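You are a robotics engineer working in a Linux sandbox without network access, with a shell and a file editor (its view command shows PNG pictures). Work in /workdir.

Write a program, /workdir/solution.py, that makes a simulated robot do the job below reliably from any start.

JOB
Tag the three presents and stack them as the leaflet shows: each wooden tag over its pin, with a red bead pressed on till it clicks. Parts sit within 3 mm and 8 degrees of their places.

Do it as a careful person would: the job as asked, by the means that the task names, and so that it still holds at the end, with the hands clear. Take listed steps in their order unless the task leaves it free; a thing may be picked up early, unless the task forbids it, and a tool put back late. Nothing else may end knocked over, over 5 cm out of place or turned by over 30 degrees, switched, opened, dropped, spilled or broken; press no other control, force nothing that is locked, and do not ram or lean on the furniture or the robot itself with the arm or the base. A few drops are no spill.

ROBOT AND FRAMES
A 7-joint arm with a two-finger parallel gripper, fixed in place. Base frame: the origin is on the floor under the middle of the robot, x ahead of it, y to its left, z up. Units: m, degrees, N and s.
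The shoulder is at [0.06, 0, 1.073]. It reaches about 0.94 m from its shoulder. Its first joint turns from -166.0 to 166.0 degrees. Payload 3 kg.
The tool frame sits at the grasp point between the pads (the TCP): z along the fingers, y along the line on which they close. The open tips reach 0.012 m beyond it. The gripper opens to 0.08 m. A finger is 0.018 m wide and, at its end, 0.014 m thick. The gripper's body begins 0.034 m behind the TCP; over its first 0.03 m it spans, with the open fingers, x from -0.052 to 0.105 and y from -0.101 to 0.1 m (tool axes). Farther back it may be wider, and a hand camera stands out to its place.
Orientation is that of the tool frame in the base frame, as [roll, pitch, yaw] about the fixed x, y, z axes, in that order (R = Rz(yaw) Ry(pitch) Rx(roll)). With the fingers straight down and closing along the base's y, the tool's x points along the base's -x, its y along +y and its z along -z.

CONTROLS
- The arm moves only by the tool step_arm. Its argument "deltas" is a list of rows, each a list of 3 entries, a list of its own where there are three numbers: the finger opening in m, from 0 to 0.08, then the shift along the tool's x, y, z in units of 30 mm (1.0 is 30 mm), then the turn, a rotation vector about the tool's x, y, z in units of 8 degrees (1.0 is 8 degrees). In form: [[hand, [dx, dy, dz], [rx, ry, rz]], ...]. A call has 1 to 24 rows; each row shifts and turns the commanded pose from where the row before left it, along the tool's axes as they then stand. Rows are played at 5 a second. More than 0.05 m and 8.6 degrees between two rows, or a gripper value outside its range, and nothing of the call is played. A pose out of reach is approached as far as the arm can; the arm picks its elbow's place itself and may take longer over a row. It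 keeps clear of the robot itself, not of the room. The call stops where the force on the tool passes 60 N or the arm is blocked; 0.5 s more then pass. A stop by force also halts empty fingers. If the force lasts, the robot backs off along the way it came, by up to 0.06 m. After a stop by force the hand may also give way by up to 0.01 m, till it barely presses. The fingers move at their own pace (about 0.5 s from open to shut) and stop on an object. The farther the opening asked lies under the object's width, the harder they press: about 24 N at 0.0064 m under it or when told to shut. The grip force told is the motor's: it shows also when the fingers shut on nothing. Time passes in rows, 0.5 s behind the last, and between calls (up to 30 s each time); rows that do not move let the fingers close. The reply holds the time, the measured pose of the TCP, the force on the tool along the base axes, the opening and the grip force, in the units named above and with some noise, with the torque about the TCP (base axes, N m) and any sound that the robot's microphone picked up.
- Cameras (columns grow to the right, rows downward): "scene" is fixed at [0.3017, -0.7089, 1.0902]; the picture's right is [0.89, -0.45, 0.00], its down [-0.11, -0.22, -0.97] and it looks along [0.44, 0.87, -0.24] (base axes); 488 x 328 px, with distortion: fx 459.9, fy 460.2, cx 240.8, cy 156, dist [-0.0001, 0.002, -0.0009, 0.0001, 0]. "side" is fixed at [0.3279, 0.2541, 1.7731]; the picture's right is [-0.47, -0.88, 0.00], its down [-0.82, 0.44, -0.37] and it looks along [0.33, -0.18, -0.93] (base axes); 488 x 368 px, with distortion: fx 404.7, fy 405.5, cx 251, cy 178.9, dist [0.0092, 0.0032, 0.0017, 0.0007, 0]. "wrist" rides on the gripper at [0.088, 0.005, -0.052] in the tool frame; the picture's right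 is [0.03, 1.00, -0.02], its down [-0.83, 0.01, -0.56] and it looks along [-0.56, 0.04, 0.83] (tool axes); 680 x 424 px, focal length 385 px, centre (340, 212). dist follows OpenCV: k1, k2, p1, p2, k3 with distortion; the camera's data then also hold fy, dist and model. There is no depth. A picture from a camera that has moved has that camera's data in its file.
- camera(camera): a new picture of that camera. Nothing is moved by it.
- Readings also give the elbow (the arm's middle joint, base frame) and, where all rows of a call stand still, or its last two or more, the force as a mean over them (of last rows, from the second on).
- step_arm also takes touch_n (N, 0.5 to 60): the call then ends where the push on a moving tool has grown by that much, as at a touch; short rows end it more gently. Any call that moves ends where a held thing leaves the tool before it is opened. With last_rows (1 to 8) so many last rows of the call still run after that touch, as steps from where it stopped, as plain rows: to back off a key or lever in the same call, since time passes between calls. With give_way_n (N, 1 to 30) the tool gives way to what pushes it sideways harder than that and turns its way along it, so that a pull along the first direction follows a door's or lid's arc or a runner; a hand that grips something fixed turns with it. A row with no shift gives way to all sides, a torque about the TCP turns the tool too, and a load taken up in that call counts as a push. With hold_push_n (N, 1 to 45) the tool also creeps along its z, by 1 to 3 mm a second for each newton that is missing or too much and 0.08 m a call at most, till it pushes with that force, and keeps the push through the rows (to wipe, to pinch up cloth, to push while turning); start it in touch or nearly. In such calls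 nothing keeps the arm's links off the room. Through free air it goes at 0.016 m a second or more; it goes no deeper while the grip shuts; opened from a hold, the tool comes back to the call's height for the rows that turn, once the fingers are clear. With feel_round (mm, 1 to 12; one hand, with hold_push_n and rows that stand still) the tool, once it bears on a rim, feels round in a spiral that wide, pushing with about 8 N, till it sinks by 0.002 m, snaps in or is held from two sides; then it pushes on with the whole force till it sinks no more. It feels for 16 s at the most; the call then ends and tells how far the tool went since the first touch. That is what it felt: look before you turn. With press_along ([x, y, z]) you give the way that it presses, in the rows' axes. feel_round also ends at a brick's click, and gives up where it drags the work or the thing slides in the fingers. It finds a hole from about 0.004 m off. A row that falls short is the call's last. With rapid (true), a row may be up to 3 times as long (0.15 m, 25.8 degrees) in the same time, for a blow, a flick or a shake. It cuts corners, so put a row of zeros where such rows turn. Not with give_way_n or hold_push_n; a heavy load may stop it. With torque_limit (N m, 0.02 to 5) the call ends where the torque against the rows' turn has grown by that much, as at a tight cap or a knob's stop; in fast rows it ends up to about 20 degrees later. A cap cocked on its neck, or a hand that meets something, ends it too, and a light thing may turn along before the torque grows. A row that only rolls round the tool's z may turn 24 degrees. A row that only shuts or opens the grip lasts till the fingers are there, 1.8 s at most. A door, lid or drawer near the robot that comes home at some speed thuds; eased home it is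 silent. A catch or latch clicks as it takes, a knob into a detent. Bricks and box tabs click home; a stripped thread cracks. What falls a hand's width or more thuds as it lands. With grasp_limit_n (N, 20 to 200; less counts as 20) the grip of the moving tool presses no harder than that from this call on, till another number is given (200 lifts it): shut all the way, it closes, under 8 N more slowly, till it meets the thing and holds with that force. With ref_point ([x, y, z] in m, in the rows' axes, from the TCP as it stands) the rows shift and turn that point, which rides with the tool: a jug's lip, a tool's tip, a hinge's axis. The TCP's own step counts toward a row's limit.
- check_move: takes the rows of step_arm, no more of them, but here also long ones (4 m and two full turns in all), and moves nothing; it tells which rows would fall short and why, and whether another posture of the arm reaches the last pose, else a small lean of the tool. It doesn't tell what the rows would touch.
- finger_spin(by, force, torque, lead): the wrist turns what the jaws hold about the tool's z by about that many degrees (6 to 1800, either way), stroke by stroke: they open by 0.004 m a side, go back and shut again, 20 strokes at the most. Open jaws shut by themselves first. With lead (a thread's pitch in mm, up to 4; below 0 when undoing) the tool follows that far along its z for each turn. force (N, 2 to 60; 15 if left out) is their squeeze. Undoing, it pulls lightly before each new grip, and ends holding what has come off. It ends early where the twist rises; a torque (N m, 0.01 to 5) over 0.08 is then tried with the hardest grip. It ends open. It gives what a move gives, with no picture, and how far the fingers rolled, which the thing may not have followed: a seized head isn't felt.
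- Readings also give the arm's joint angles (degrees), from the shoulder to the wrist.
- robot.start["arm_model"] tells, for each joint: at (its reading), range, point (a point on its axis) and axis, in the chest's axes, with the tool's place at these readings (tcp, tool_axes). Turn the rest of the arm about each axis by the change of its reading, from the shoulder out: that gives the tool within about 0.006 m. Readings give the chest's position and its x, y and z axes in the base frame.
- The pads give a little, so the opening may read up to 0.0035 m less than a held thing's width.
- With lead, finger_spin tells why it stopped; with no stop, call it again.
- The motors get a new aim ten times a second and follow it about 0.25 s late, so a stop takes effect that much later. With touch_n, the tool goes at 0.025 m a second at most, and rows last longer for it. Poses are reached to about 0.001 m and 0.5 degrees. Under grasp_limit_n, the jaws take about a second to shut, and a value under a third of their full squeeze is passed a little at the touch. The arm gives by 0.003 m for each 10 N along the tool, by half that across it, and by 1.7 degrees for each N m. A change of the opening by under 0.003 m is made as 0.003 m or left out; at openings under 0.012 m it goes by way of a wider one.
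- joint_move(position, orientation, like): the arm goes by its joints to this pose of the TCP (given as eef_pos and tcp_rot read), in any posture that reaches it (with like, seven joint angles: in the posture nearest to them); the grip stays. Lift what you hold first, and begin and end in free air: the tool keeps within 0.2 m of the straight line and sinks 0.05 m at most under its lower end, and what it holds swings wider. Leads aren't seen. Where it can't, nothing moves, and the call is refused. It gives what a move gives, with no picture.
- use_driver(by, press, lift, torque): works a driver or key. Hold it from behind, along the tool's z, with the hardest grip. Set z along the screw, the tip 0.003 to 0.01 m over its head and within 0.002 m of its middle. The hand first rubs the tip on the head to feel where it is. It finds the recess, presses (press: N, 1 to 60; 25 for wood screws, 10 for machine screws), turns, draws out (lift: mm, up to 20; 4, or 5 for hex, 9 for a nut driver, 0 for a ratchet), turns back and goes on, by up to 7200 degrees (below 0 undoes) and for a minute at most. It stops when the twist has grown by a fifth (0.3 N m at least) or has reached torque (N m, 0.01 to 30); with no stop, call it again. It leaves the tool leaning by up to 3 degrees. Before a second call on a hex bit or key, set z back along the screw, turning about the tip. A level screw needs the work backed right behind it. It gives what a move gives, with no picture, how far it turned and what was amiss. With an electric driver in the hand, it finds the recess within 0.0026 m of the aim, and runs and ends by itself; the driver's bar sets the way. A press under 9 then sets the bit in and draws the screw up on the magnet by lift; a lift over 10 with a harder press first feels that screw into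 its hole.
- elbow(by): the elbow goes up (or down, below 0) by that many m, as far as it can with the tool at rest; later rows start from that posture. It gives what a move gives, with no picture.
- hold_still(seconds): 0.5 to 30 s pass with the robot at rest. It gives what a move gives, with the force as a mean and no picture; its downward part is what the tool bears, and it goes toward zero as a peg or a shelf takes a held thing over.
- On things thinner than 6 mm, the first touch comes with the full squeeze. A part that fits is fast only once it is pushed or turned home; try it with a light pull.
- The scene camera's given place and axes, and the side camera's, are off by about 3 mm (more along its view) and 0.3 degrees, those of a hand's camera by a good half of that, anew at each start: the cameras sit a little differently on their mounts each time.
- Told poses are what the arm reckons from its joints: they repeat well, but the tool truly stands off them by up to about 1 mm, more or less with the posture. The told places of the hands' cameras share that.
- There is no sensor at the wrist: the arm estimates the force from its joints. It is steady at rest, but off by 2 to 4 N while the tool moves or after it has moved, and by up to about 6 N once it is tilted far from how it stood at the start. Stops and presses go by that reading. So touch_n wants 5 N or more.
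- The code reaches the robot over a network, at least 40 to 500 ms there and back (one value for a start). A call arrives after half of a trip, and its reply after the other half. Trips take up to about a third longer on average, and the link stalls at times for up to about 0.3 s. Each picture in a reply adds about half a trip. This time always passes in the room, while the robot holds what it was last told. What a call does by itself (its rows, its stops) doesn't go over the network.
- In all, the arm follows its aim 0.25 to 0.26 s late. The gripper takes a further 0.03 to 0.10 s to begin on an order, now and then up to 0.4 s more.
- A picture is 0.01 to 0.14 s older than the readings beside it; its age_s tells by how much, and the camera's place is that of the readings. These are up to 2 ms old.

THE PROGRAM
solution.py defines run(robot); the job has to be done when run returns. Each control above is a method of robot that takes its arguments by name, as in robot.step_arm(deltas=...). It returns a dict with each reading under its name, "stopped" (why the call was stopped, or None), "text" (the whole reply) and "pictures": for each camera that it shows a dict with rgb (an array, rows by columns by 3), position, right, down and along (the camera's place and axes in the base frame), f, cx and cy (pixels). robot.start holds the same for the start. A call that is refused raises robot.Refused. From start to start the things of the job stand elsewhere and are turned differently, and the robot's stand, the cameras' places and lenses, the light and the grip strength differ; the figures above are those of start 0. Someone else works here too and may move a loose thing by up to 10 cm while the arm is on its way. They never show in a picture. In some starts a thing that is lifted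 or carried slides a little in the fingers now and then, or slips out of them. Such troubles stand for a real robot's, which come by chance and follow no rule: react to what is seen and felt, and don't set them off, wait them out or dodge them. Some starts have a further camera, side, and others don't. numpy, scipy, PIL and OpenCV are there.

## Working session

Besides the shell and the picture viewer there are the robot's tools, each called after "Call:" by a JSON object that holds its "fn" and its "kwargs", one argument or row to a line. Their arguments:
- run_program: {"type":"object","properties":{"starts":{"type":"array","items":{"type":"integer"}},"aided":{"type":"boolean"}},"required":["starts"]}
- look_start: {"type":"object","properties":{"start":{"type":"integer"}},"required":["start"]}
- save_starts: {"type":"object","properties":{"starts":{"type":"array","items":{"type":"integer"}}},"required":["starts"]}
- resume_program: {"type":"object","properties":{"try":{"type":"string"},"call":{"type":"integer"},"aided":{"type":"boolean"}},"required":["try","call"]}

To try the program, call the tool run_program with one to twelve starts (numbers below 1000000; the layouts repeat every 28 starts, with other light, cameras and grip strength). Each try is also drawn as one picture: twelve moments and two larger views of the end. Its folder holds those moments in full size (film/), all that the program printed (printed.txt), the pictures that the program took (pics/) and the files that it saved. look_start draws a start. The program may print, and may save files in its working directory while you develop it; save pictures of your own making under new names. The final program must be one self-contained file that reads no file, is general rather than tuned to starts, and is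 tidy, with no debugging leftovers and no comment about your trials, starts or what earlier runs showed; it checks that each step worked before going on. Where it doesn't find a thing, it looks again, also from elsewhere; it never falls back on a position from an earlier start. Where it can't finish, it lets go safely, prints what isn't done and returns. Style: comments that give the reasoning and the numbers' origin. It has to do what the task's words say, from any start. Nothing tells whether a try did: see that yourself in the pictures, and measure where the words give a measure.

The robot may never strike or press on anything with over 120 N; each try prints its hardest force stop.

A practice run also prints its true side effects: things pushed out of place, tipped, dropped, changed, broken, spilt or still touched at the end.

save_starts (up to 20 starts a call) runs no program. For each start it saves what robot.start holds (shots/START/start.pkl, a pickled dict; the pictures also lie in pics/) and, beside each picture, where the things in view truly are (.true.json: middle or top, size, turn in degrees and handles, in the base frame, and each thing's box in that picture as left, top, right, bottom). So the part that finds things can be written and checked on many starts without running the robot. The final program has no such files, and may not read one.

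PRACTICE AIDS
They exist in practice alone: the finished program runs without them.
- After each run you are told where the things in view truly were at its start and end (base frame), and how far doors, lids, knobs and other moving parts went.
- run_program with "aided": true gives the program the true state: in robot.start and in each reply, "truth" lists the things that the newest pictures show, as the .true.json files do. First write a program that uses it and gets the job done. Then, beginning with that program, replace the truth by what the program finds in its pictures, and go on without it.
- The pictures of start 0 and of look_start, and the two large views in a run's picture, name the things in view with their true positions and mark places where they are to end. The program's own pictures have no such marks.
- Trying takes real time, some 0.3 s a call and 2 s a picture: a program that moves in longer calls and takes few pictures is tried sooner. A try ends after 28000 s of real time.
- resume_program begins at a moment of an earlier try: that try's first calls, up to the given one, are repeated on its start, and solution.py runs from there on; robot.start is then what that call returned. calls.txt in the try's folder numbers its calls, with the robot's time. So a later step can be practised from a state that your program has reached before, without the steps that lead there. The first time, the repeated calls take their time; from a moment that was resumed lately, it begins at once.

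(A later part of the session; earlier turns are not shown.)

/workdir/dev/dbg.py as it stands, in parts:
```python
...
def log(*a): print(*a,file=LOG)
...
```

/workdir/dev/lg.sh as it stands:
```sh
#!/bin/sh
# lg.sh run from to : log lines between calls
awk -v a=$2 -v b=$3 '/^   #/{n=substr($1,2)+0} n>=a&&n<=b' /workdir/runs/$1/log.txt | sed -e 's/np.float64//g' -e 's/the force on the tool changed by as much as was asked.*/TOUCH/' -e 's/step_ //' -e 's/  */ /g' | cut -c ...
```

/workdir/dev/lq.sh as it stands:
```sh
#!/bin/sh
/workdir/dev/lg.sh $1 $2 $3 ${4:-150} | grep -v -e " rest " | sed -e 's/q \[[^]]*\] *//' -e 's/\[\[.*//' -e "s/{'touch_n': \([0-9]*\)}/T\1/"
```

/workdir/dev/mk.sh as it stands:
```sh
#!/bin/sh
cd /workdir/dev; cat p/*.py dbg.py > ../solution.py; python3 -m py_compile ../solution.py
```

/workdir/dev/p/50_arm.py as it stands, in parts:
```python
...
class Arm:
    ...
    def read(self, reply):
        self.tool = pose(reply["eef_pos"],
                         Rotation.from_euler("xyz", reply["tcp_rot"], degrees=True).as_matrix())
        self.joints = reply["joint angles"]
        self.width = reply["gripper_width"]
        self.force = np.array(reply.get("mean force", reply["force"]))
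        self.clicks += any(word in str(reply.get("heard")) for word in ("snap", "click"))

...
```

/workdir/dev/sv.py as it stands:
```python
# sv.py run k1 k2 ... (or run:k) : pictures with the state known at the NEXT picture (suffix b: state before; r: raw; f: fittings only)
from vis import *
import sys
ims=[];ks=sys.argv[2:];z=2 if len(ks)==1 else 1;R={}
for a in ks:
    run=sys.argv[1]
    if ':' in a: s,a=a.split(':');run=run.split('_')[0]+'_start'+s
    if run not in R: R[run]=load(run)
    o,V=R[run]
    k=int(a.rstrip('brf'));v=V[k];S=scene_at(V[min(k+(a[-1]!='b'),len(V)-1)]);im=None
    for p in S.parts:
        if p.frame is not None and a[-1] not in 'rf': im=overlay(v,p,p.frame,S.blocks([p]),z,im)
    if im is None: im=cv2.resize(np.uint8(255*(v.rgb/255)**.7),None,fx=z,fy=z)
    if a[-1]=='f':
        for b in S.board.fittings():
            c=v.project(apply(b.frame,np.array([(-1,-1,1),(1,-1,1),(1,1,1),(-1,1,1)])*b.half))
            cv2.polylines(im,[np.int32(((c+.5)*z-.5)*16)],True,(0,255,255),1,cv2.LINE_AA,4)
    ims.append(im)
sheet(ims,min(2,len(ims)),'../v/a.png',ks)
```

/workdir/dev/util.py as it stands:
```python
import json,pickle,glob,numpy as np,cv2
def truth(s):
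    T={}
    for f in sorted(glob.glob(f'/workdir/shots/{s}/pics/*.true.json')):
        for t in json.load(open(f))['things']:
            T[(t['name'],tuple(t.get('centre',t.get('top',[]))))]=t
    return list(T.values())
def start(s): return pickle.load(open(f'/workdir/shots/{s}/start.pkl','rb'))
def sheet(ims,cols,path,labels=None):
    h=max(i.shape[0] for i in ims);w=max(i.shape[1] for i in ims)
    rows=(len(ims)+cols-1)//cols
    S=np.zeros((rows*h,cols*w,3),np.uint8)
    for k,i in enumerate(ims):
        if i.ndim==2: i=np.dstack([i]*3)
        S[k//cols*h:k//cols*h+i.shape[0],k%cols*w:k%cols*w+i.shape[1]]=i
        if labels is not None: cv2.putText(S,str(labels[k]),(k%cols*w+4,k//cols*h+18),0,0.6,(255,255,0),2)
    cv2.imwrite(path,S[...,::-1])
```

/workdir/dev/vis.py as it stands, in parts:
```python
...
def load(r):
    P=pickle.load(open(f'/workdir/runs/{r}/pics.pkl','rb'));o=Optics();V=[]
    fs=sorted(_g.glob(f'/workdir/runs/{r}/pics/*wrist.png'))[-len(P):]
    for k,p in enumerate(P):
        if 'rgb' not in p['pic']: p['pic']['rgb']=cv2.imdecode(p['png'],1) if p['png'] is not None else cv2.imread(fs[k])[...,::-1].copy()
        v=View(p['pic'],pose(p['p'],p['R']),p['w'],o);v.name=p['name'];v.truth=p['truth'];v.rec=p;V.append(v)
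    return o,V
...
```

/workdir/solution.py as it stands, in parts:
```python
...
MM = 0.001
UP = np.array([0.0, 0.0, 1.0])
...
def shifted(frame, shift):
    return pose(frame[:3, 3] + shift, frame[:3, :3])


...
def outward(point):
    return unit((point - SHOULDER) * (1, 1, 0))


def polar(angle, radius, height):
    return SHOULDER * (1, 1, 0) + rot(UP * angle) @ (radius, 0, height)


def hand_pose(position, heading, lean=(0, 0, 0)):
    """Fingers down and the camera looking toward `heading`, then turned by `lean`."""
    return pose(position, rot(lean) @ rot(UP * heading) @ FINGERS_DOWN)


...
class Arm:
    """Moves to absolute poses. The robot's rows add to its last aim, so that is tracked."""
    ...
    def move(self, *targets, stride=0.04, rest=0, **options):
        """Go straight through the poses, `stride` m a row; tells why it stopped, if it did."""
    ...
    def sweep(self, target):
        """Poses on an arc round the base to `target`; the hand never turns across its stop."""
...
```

```bash
cd /workdir/dev && python3 sv.py 015_start15 41r 42r 17:46r 17:52r 5:66r 25:52r; grep -A1 -e "#299 pic" -e "#330 pic" ../runs/015_start5/log.txt; ./lq.sh 015_start25 212 218
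```

```text
   #299 pic 70
      TRUTH red bead (0.436, 0.547, 0.867) 41.0 0
--
   #330 pic 76
      TRUTH red bead (0.515, 0.562, 0.867) 42.0 0
 #212 312.8 n=5 [666. 131.2 909.5] F [1.19, -1.58, -0.95] w 79.8 
 #213 pic 49
 TRUTH big brown present (0.736, 0.131, 0.781) 9.0 0
 TRUTH red bead (0.66, 0.136, 0.808) 81.0 0
brown present fit 0.786 229.0 [736.4 130.5 796.3] yaw 8.8 tilt 0.5 True 
brown present fit 0.786 229.0 [736.4 130.5 796.3] yaw 8.8 tilt 0.5 True 
brown present fit 0.786 229.0 [736.4 130.5 796.3] yaw 8.8 tilt 0.5 True 
red bead fit 0.821 60.0 [660.6 138.2 804. ] yaw 158.7 tilt 0.0 True 
red bead fit 0.821 60.0 [660.6 138.2 804. ] yaw 158.7 tilt 0.0 True 
red bead fit 0.821 60.0 [660.7 138.2 804. ] yaw 134.7 tilt 0.0 True 
VERIFY red bead True [ 0.65 0. 126.01]
 #214 316.1 n=9 [675.4 -54. 881.2] F [0.3, -0.9, -0.7] w 79.8 
 #215 pic 50
red bead fit 0.5 60.0 [679.1 -26. 736.8] yaw 170.5 tilt 0.0 True 
red bead fit 0.5 60.0 [679.1 -26. 736.8] yaw 170.5 tilt 0.0 True 
red bead fit 1.0 60.0 [671.7 -36.1 756.8] yaw 146.5 tilt 0.0 True 
grasp red bead (0.0, 'sides', array([0. , 0. , 7.1]), array([ 0., -0., 0.]), (60.00307984172247))
 #216 318.5 n=6 [670.2 -38.1 797.2] F [0.4, -1.8, -0.7] w 37.2 
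 #217 pic 51
 TRUTH red bead (0.726, 0.012, 0.761) -165.0 0
red bead fit 0.0 60.0 [670.5 -37.7 760.5] yaw 146.5 tilt 0.0 False 
red bead fit 0.0 60.0 [670.5 -37.7 760.5] yaw 146.5 tilt 0.0 False 
SETBACK the red bead isn't where it was
 #218 319.8 n=2 [670.2 -38.4 817.2] F [0.5, -1.4, -1.4] w 37.2 
```

View /workdir/v/a.png

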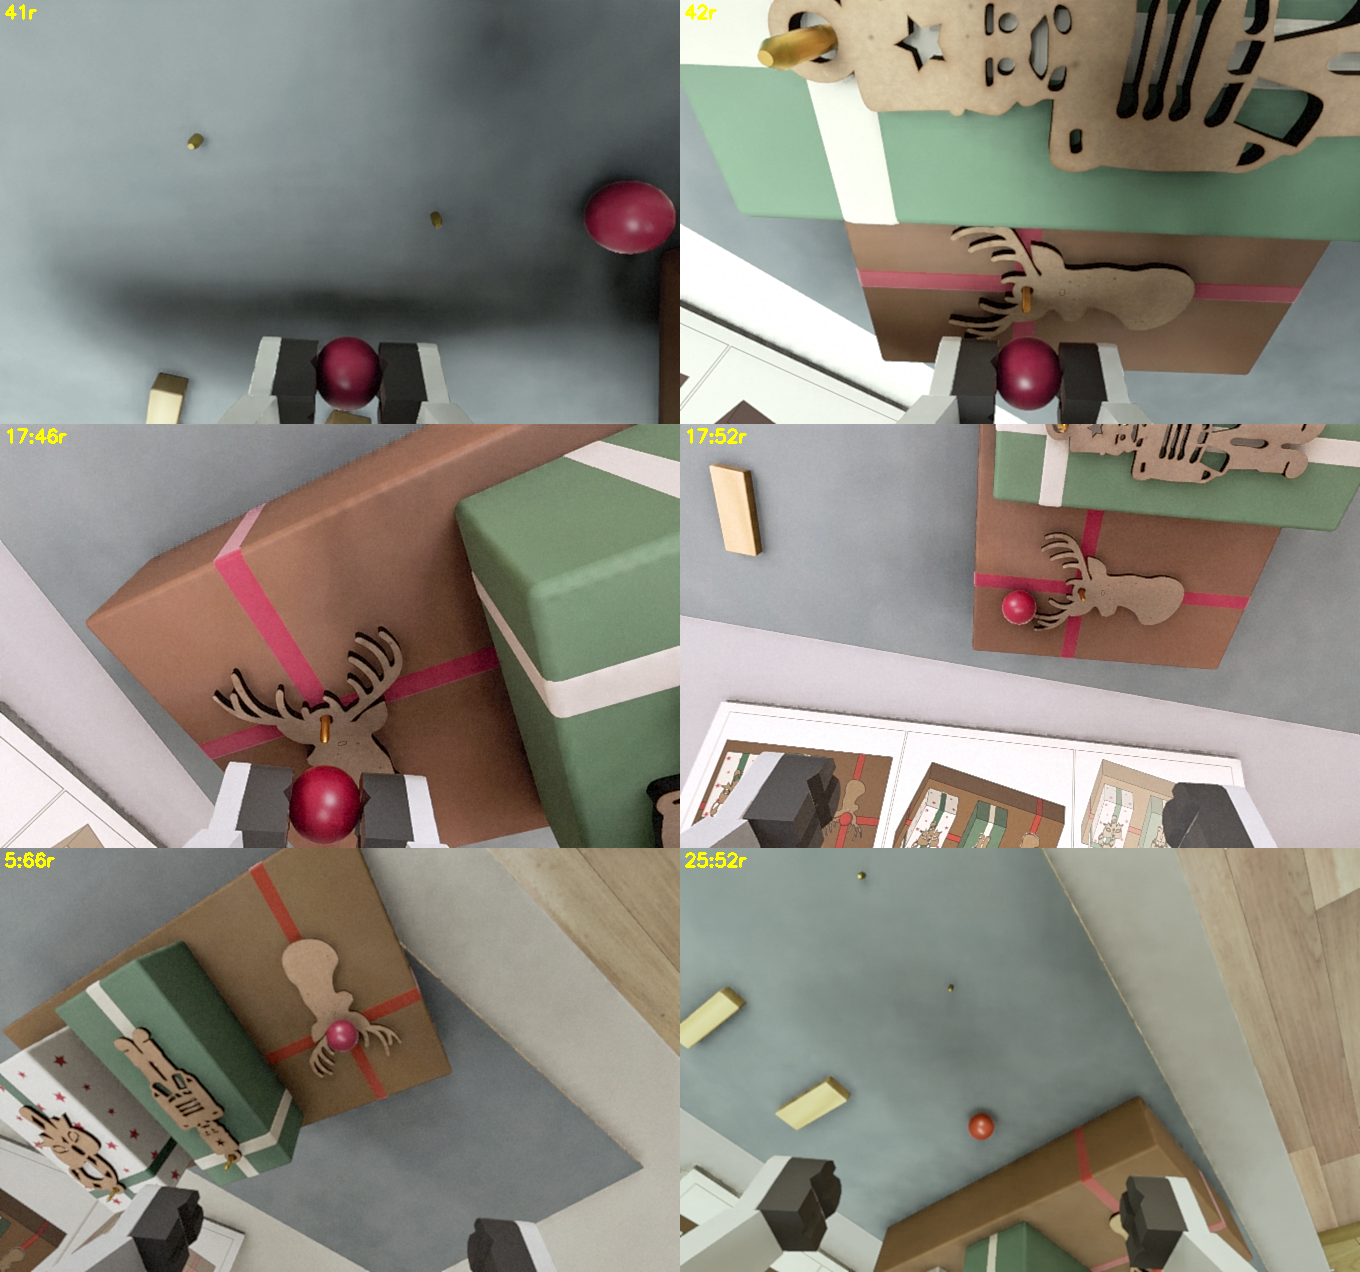

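```bash
cd /workdir/dev && cat > x1.py <<'EOF'

import pickle
def run(robot):
    arm=Arm(robot);out=[];rng=np.random.default_rng(0)
    for r,h in((0.55,0),(0.73,60),(0.66,180)):
        T=hand_pose(polar(45,r,0.92),45+h)
        arm.aim=arm.tool;arm.move(*arm.sweep(T),rest=1)
        def rec(tag,step,**k):
            arm.move(shifted(arm.aim,np.array(step)*MM),**k);out.append((r,tag,(arm.aim-T)[:3,3]/MM,(arm.tool-T)[:3,3]/MM))
        o=outward(T[:3,3]);t=np.cross(UP,o)
        for name,d in(('rad',o),('tan',t)):
            for s in [.3]*6+[-.3]*8+[0,0]: rec(name,d*s,rest=1)
        for s in [.3]*4+[-.3]*6: rec('rad+down',o*s-UP*1.5,rest=1)
        for s in [.3]*4+[-.3]*6: rec('tan+down',t*s-UP*1.5,rest=1)
        for s in [.3]*4+[-.3]*6: rec('both+down T',(t+o)*s-UP*1.5,touch_n=6)
    pickle.dump(out,open('x.pkl','wb'))
EOF
cat p/[1-5]*.py x1.py > ../solution.py
```

```text
(no output)
```

Call:
{"fn": "run_program", "kwargs": {
  "starts": [21,5],
  "aided": true
}}

```text
start 21: the program ran to its end; ended at 201 s after 189 calls; force stops 0; side effects: none; picture: runs/016_start21/film.png
truly, at the start (base frame, m): big brown present middle [0.452, 0.558, 0.777], turned 171.0 degrees; slim green present middle [0.211, 0.641, 0.777], turned 130.0 degrees; starry present middle [0.202, 0.843, 0.774], turned 73.0 degrees; reindeer tag middle [0.748, 0.424, 0.759], turned 137.0 degrees; nutcracker tag middle [0.683, 0.462, 0.759], turned 135.0 degrees; candy cane tag middle [0.633, 0.505, 0.759], turned 133.0 degrees; red bead middle [0.636, 0.354, 0.758], turned 95.0 degrees; red bead middle [0.728, 0.275, 0.75], turned 120.0 degrees; red bead middle [0.676, 0.264, 0.758], turned 43.0 degrees
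truly, at the end (base frame, m): big brown present middle [0.452, 0.558, 0.777], turned 171.0 degrees; slim green present middle [0.211, 0.641, 0.777], turned 130.0 degrees; starry present middle [0.202, 0.843, 0.774], turned 73.0 degrees; reindeer tag middle [0.748, 0.424, 0.759], turned 137.0 degrees; nutcracker tag middle [0.683, 0.462, 0.759], turned 135.0 degrees; candy cane tag middle [0.633, 0.505, 0.759], turned 133.0 degrees; red bead middle [0.636, 0.354, 0.758], turned 95.0 degrees; red bead middle [0.728, 0.275, 0.75], turned 120.0 degrees; red bead middle [0.676, 0.264, 0.758], turned 43.0 degrees; tagging board middle [0.467, 0.559, 0.75], turned -37.0 degrees; tagging leaflet middle [0.595, 0.847, 0.875], turned -39.0 degrees; pen pot middle [0.881, 0.205, 0.791], turned 1.0 degrees

start 5: the program ran to its end; ended at 186 s after 189 calls; force stops 0; side effects: none; picture: runs/016_start5/film.png
truly, at the start (base frame, m): big brown present middle [0.447, 0.506, 0.78], turned 20.0 degrees; slim green present middle [0.243, 0.844, 0.771], turned -37.0 degrees; starry present middle [0.381, 0.704, 0.78], turned 180.0 degrees; reindeer tag middle [0.752, 0.305, 0.762], turned -58.0 degrees; nutcracker tag middle [0.7, 0.361, 0.762], turned 137.0 degrees; candy cane tag middle [0.653, 0.412, 0.762], turned -74.0 degrees; red bead middle [0.684, 0.258, 0.761], turned 12.0 degrees; red bead middle [0.554, 0.292, 0.761], turned 90.0 degrees; red bead middle [0.711, 0.223, 0.761], turned -76.0 degrees; succulent middle [0.759, 0.025, 0.797], turned -51.0 degrees
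truly, at the end (base frame, m): big brown present middle [0.447, 0.506, 0.78], turned 20.0 degrees; slim green present middle [0.243, 0.844, 0.771], turned -37.0 degrees; starry present middle [0.381, 0.704, 0.78], turned 180.0 degrees; reindeer tag middle [0.752, 0.305, 0.762], turned -58.0 degrees; nutcracker tag middle [0.7, 0.361, 0.762], turned 137.0 degrees; candy cane tag middle [0.653, 0.412, 0.762], turned -74.0 degrees; red bead middle [0.684, 0.258, 0.761], turned 12.0 degrees; red bead middle [0.554, 0.292, 0.761], turned 90.0 degrees; red bead middle [0.711, 0.223, 0.761], turned -76.0 degrees; tagging board middle [0.496, 0.494, 0.753], turned -46.0 degrees; tagging leaflet middle [0.739, 0.696, 0.877], turned -36.0 degrees; tumbler middle [0.821, 0.174, 0.791], turned 173.0 degrees
```

```bash
cd /workdir/dev && ./mk.sh && python3 - <<'EOF'
import pickle,numpy as np,cv2
from util import sheet
ims=[]
for s in (21,5):
    X=pickle.load(open(f'/workdir/runs/016_start{s}/x.pkl','rb'))
    o=np.array([1,1,0])/2**.5;t=np.array([-1,1,0])/2**.5
    for r in(0.55,0.73,0.66):
        Y=[x for x in X if x[0]==r];im=np.full((420,660,3),255,np.uint8)
        for j,d in enumerate((o,t)):
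            y0=140+200*j
            for g in(-1,0,1,2): cv2.line(im,(0,y0-g*50),(660,y0-g*50),(220,220,220),1)
            for k,c in((2,(0,0,0)),(3,(255,0,0))):
                P=np.int32([(10+10*i,y0-50*(x[k]@d)) for i,x in enumerate(Y)]);cv2.polylines(im,[P],False,c,1,cv2.LINE_AA)
                for p in P: cv2.circle(im,tuple(p),2,c,-1)
        for i in(16,32,42,52): cv2.line(im,(5+10*i,0),(5+10*i,420),(0,0,255),1)
        ims.append(im)
sheet(ims,3,'../v/a.png')
EOF
```

```text
(no output)
```

View /workdir/v/a.png

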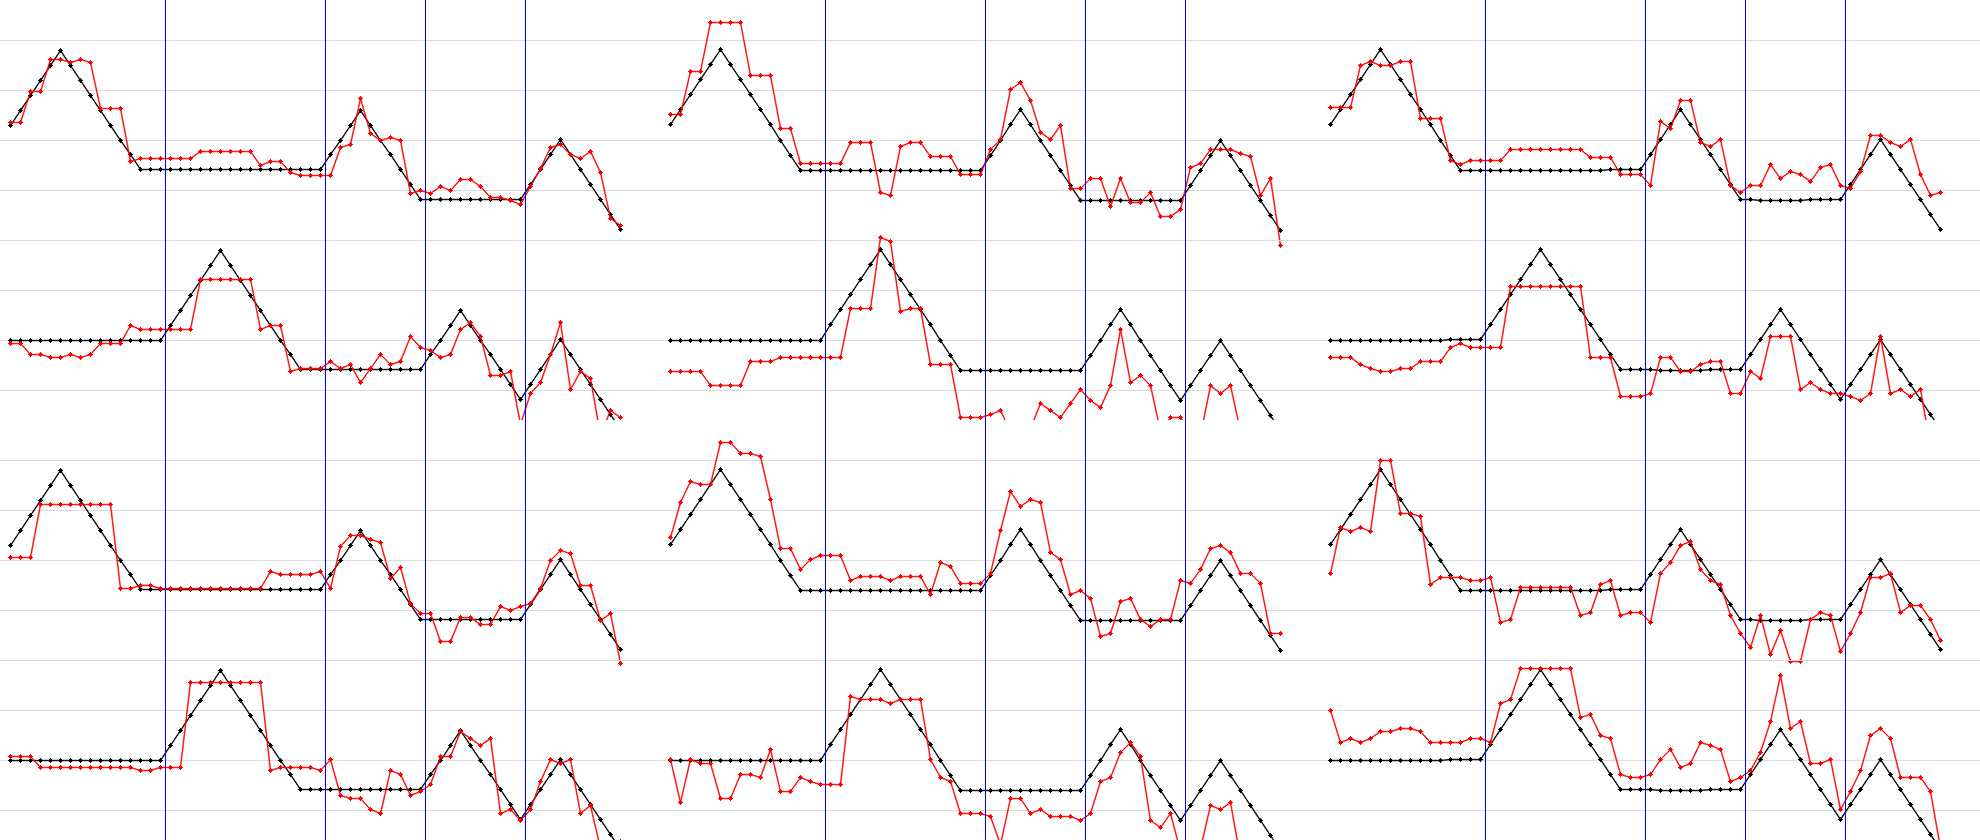

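```bash
cd /workdir/dev && grep -H -e threaded ../runs/015*/log.txt | sed -e 's/.*start//' -e 's/.log.txt:threaded//' -e 's/stopped.*\[/STOP [/' | tr -s ' ' | paste -sd' '; for a in "1 167" "17 98" "17 110" "4 91" "4 94" "5 140" "3 86"; do set -- $a; grep -H "#$2 pic" ../runs/015_start$1/log.txt; done; ./lq.sh 015_start17 95 122 | grep -v -e "TRUTH [ncs]" -e "TRUTH red"
```

```text
1 None [0.19 0.43 0.49] 1 None [ 2.11 11.74 4.13] 1 None [0.2 6.68 0.1 ] 1 None [0.22 7.45 0.17] 15 None [0.79 0.82 0.47] 15 None [0.25 5.87 0.34] 15 None [0.33 2.98 0.55] 17 None [ 0.59 10.38 2.76] 17 None [0.84 5.51 0.24] 17 None [0.16 3.83 0.18] 17 None [0.3 2.99 0.21] 2 None [0.52 4.46 0.47] 2 None [0.16 1.84 0.31] 2 None [0.35 3.46 0.36] 20 None [0.52 6.8 0.61] 20 STOP [0.48 0.66 0.39] 21 None [0.44 1.4 0.24] 21 None [0.24 0.46 0.25] 21 None [0.46 4.93 0.21] 25 None [0.67 0.44 0.29] 25 None [0.41 4.5 0.25] 25 None [0.43 2.67 0.14] 3 None [4.22 7.12 5.82] 3 None [ 1.09 11.22 1.2 ] 3 None [0.29 0.08 0.36] 3 None [0.16 3.32 0.35] 4 None [0.06 7.53 0.55] 4 None [0.71 0.96 0.39] 5 None [ 0.5 10.97 0.59] 5 None [0.74 0.24 0.38] 5 None [0.3 3.98 0.22] 5 None [0.04 4.98 0.43] 5 None [0.21 1.23 0.28] 6 None [0.84 0.5 0.43] 6 None [0.65 3.91 0.41] 8 None [0.77 0.96 0.79] 8 None [0.57 6.56 0.21]
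../runs/015_start1/log.txt:   #167 pic 46
../runs/015_start17/log.txt:   #98 pic 26
../runs/015_start17/log.txt:   #110 pic 28
../runs/015_start4/log.txt:   #91 pic 24
../runs/015_start4/log.txt:   #94 pic 25
../runs/015_start5/log.txt:   #140 pic 35
../runs/015_start3/log.txt:   #86 pic 22
 #95 pic 25
 TRUTH reindeer tag (0.826, 0.308, 0.771) -48.0 0
reindeer tag fit 0.468 444.0 [835.4 317.6 767.6] yaw -46.5 tilt 1.8 True 
reindeer tag fit 0.468 444.0 [835.4 317.6 767.6] yaw -46.5 tilt 1.8 True 
reindeer tag fit 0.725 419.0 [833.1 316.1 769.4] yaw -46.9 tilt 3.0 True 
reindeer tag fit 0.504 448.0 [839.6 311. 766.7] yaw -48.4 tilt 4.9 True 
hold change [-0.2 -2.5 2.4] yaw 1.2 tilt 3.0
 #96 170.9 n=13 [583.8 583.1 831.5] F [-1.0, 0.6, 0.6] w 26.2 
 #97 172.5 n=2 T10 [583. 583.6 812.3] F [-0.2, 0.3, 0.8] w 26.2 
 #98 pic 26
 TRUTH reindeer tag (0.595, 0.566, 0.806) -135.0 3
reindeer tag fit 0.84 421.0 [604.6 559. 806.7] yaw -134.5 tilt 1.1 True 
reindeer tag fit 0.84 421.0 [604.6 559. 806.7] yaw -134.5 tilt 1.1 True 
reindeer tag fit 0.81 422.0 [604.3 558. 805.9] yaw -136.3 tilt 2.1 True 
reindeer tag fit 0.527 411.0 [609.2 566.8 805.1] yaw -141.6 tilt 3.6 True 
reindeer tag fit 0.502 446.0 [598.7 545. 804.9] yaw -145.9 tilt 0.7 True 
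hold change [-0.1 1.2 1.8] yaw -0.4 tilt 1.0
brown present fit 1.0 89.0 [539.2 518.5 783.2] yaw -134.2 tilt 0.9 True 
 #99 174.6 n=2 [580.9 583.2 806.9] F [-1.3, 1.9, -0.7] w 26.2 
 #100 175.7 n=2 [580.8 583.1 806.8] F [-1.3, 2.0, -0.7] w 26.2 
 #101 176.8 n=2 [580.2 584. 806.6] F [-0.9, 1.8, -1.2] w 26.2 
 #102 177.9 n=2 [581.7 583.6 806.7] F [-0.3, 1.1, -0.8] w 26.2 
 #103 179.0 n=2 [580.3 584.1 806. ] F [-0.4, 0.7, -1.3] w 26.2 
 #104 180.2 n=2 [580.7 583.1 807.2] F [0.0, 0.7, -1.6] w 26.2 
 #105 181.7 n=4 T6 [580.8 583.2 801.8] F [0.3, 0.8, -0.4] w 26.2 
 #106 pic 27
 TRUTH reindeer tag (0.593, 0.566, 0.796) -135.0 5
reindeer tag fit 0.836 419.0 [601.8 558.8 797.2] yaw -134.6 tilt 2.7 True 
reindeer tag fit 0.836 419.0 [601.8 558.8 797.2] yaw -134.6 tilt 2.7 True 
reindeer tag fit 0.85 418.0 [601.6 557.6 797.3] yaw -136.9 tilt 1.0 True 
reindeer tag fit 0.566 427.0 [598.4 548.6 795.5] yaw -150.4 tilt 0.9 True 
hold change [ 0.2 -0.5 1.4] yaw -0.1 tilt 2.4
threaded None [ 0.59 10.38 2.76]
 #107 183.7 n=2 [581.2 583.1 818.9] F [-1.1, 1.1, -1.8] w 26.2 
 #108 185.0 n=2 [580.6 583.4 831.1] F [0.0, 0.8, -1.3] w 26.2 
 #109 186.7 n=2 T10 [580.9 583.7 810.7] F [-0.6, 1.1, 0.2] w 26.2 
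 #110 pic 28
 TRUTH reindeer tag (0.593, 0.567, 0.804) -135.0 2
reindeer tag fit 1.0 424.0 [602.9 558.4 806.8] yaw -134.7 tilt 2.1 True 
hold change [0.2 1.6 2.3] yaw -0.6 tilt 2.2
brown present fit 1.0 80.0 [540.3 516.9 788.1] yaw -133.7 tilt 1.4 True 
 #111 188.3 n=2 [581. 583. 807.8] F [0.0, 1.6, -0.6] w 26.2 
 #112 189.4 n=2 [581. 584.5 807.7] F [-0.1, 1.1, -0.3] w 26.2 
 #113 190.5 n=2 [580.9 582.9 806.5] F [-0.2, 1.6, -0.2] w 26.2 
 #114 191.6 n=2 [580. 583.9 807.6] F [0.7, 1.3, -0.5] w 26.2 
 #115 192.8 n=2 [581.6 583.4 807.4] F [0.0, 1.5, -0.9] w 26.2 
 #116 193.9 n=2 [581.2 584.3 807.4] F [0.6, 1.2, -0.9] w 26.2 
 #117 195.0 n=2 [580.4 583.7 807.4] F [0.9, 0.8, -0.4] w 26.2 
 #118 196.9 n=6 T6 [580.2 584. 799.5] F [0.6, 0.4, 0.4] w 26.2 
 #119 pic 29
 TRUTH reindeer tag (0.592, 0.567, 0.792) -134.0 0
reindeer tag fit 1.0 409.0 [602.1 559. 794.2] yaw -134.2 tilt 0.2 True 
hold change [ 0.1 -0.1 -0.5] yaw -0.0 tilt 0.0
threaded None [0.84 5.51 0.24]
 #120 198.6 n=2 [580.2 583.9 799.3] F [0.63, 0.48, 0.37] w 35.2 
 #121 199.9 n=3 [580. 583.8 829.7] F [0.6, 0.3, -0.6] w 35.2 
 #122 200.9 n=1 [579.8 583.7 852.4] F [0.1, 0.0, -0.5] w 35.2 
```

```bash
cd /workdir/dev && ./lg.sh 015_start1 68 77 | grep -v -e "TRUTH [ncr]" | sed -e 's/\[\[.*//';  ./lq.sh 015_start5 222 228 | grep -v -e "TRUTH [nr]"; ./lq.sh 015_start4 49 66 | grep -v -e "TRUTH [ncr]"; python3 - <<'EOF'
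import glob,re,numpy as np
for f in sorted(glob.glob('/workdir/runs/015*/log.txt')):
    Q=np.array([eval(x) for x in re.findall(r' q (\[.*?\])',open(f).read())]);print(f[14:-8],Q.min(0),Q.max(0))
EOF
```

```text
 #68 149.7 n=2 [294.8 787.3 806.6] F [-0.2, 0.3, -0.9] w 52.3 q [58, 70, 25, 54, -19, 49, -38] 
 #69 pic 24
 TRUTH starry present (0.296, 0.786, 0.796) -156.0 6
starry present fit 1.0 117.0 [294.6 787.5 811.6] yaw -156.2 tilt 6.6 True 
hold change [-0.1 0.3 -0.6] yaw -0.3 tilt 0.6
 #70 153.2 n=13 [347.8 558.1 863.5] F [0.55, -0.11, 0.29] w 52.3 q [66, 26, -5, 123, -20, 12, 38] 
 #71 pic 25
 TRUTH starry present (0.348, 0.558, 0.852) 133.0 0
starry present fit 1.0 117.0 [347.4 557.8 868.6] yaw 133.2 tilt 0.3 True 
hold change [0.1 0.2 0.1] yaw 0.0 tilt 0.3
brown present fit 1.0 24.0 [407.2 495.6 793.4] yaw 133.0 tilt 0.7 True 
brown present rest [407. 495.5 793.7] yaw 132.8 tilt 0.0
 #72 155.1 n=4 [348.6 559.6 835.5] F [0.8, -1.6, 1.0] w 52.3 q [68, 30, -6, 122, -21, 9, 40] 
 #73 156.6 n=3 {'touch_n': 6} [348.3 560.7 832.9] F [0.3, -0.2, 1.9] w 52.3 q [68, 31, -7, 122, -21, 9, 40] stopped in row 3: TOUCH
 #74 157.9 n=2 [348.4 560.2 832.6] F [0.95, -0.06, 0.63] w 61.2 q [68, 31, -7, 122, -21, 9, 40] 
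 #75 159.2 n=3 [348.4 559.8 862.8] F [-0.7, -0.6, -1.0] w 61.2 q [67, 26, -5, 123, -20, 12, 39] 
 #76 161.1 n=6 [339.7 568. 920.5] F [0.64, -0.12, -0.31] w 79.9 q [57, 25, 7, 108, -4, 48, 23] 
 #77 pic 26
 TRUTH starry present (0.348, 0.56, 0.822) 133.0 0
brown present fit 0.99 217.0 [406.8 494.7 794.8] yaw 133.9 tilt 0.5 True 
brown present rest [406.9 494.9 794.5] yaw 133.7 tilt 0.0
starry present fit 0.994 286.0 [348.1 560.2 838.2] yaw 132.9 tilt 0.2 True 
starry present rest [348.2 560.3 838. ] yaw 132.9 tilt 0.0
VERIFY starry present False [2.9 0. 0.84]
SETBACK the starry present doesn't sit right on the brown present
 #222 330.1 n=6 T6 [523.4 535.1 852.7] F [1.8, -1.1, 2.1] w 29.0 
 #223 pic 53
 TRUTH candy cane tag (0.525, 0.537, 0.843) 20.0 0
candy cane tag fit 0.99 487.0 [514.8 566.1 845.3] yaw 19.9 tilt 0.3 True 
hold change [ 0.1 -0. -0.2] yaw -0.1 tilt 0.1
threaded None [0.04 4.98 0.43]
 #224 331.5 n=2 [523.3 535.1 852.8] F [1.8, -1.15, 2.18] w 38.0 
 #225 332.6 n=3 [523.3 535.1 882.1] F [1.3, 0.0, -1.6] w 38.0 
 #226 333.4 n=1 [522.5 535.3 917. ] F [1.3, -0.8, -0.4] w 38.0 
 #227 335.2 n=5 [534.2 528. 951.8] F [1.08, -0.91, -1.04] w 80.0 
 #228 pic 54
 TRUTH candy cane tag (0.527, 0.537, 0.838) 25.0 0
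starry present fit 0.99 191.0 [526.5 533.6 837.4] yaw 20.0 tilt 0.1 True 
candy cane tag fit 0.577 539.0 [516. 567. 844.3] yaw 18.6 tilt 10.1 True 
candy cane tag fit 0.577 539.0 [516. 567. 844.3] yaw 18.6 tilt 10.1 True 
candy cane tag fit 0.921 536.0 [514.5 565.2 840.7] yaw 24.7 tilt 0.3 True 
candy cane tag fit 0.638 544.0 [518.8 574.5 860.5] yaw 17.9 tilt 10.4 True 
candy cane tag fit 0.517 327.0 [523.2 580.9 830.8] yaw 6.5 tilt 20.9 True 
VERIFY candy cane tag False [0.79 0. 4.64]
SETBACK the candy cane tag doesn't sit right on the starry present
 #49 102.8 n=8 T8 [245.4 819.4 788.9] F [-0.9, -0.7, 2.3] w 69.9 
 #50 104.7 n=2 [245.5 819.4 788.9] F [-1.14, -1.02, 2.11] w 53.6 
 #51 106.0 n=2 [245.5 819.8 808.6] F [-0.5, -1.3, -0.3] w 53.6 
 #52 pic 15
 TRUTH starry present (0.207, 0.831, 0.8) 76.0 0
starry present fit 1.0 205.0 [207.1 830.8 816.1] yaw 75.9 tilt 0.2 True 
hold change [ 1. -0. 0.6] yaw 3.0 tilt 14.1
SETBACK the starry present can't be put in place as it is held
 #53 107.7 n=2 [245.5 819.6 828.3] F [-0.8, -1.0, 0.3] w 53.6 
 #54 110.0 n=6 [267.6 719.3 801.4] F [0.7, -0.7, 1.3] w 53.4 
 #55 111.6 n=4 T6 [267.9 719.6 788.7] F [-0.5, -1.7, 5.8] w 53.4 
 #56 113.4 n=2 [267.8 719.6 788.7] F [-0.95, -1.82, 1.52] w 62.4 
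 #57 114.9 n=3 [267.1 718.9 815.7] F [-0.9, 0.3, 0.4] w 62.4 
 #58 116.0 n=1 [266.6 718.3 837.9] F [-0.8, -0.9, 0.3] w 62.4 
 #59 118.1 n=6 [211.8 748.2 885.4] F [-0.69, -0.69, 1.19] w 80.0 
 #60 pic 16
 TRUTH slim green present (0.47, 0.605, 0.822) 165.0 0
 TRUTH starry present (0.229, 0.73, 0.78) 76.0 0
starry present fit 0.956 318.0 [229.3 730.7 795.9] yaw 75.9 tilt 0.1 True 
grasp starry present (0.0, 'sides', array([ 0., 0., -8.]), array([ 0., -0., 0.]), (-91.04740119577036))
 #61 120.3 n=3 [229.5 729.8 852.7] F [-0.8, -0.3, 1.8] w 69.9 
 #62 122.7 n=2 T10 [229.4 730. 818.5] F [-0.9, -1.4, 0.7] w 69.9 
 #63 pic 17
starry present fit 0.971 318.0 [229.2 730.6 796. ] yaw 75.9 tilt 0.0 True 
 #64 124.5 n=2 [229. 730.7 817.5] F [-1.2, -0.5, 1.3] w 69.9 
 #65 126.9 n=8 T8 [228.9 730.9 788.4] F [-0.3, -1.1, 1.0] w 69.9 
 #66 128.8 n=2 [229.1 730.6 788. ] F [0.32, -1.26, 1.64] w 49.9 
015_start1 [   9  -21  -27   52  -38    9 -185] [ 80  73  48 134  25  70  90]
015_start15 [  14  -19  -30   45  -17   34 -191] [ 76  76  16 127  40  71 112]
015_start17 [   1  -19    3   46  -39    3 -208] [ 57  76  40 127   7  78  83]
015_start2 [  30  -55 -114   80  -71   14 -208] [164  52  34 160  52  75  98]
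015_start20 [  -4  -22   -9   37  -71  -15 -200] [ 59  82  35 134   4  73  80]
015_start21 [  10  -22  -15   55  -40    3 -165] [ 74  75  50 131  15  82 102]
015_start25 [ -43  -20    3   43  -61    0 -128] [ 21  79  48 130   9  77  98]
015_start3 [  12  -16  -31   43  -45   11 -160] [ 68  76  32 126  57  70 119]
015_start4 [  -2  -24    5   43  -56   28 -198] [ 73  77  51 136  10  72  96]
015_start5 [ -18  -13  -50   46  -70   14 -186] [ 96  79  60 132  42  77 118]
015_start6 [  23  -21  -24   49  -19   22 -154] [ 72  72  22 130  20  73  75]
015_start8 [   4  -25  -29   58  -33   16 -170] [ 83  64  48 152  16  76  78]
```

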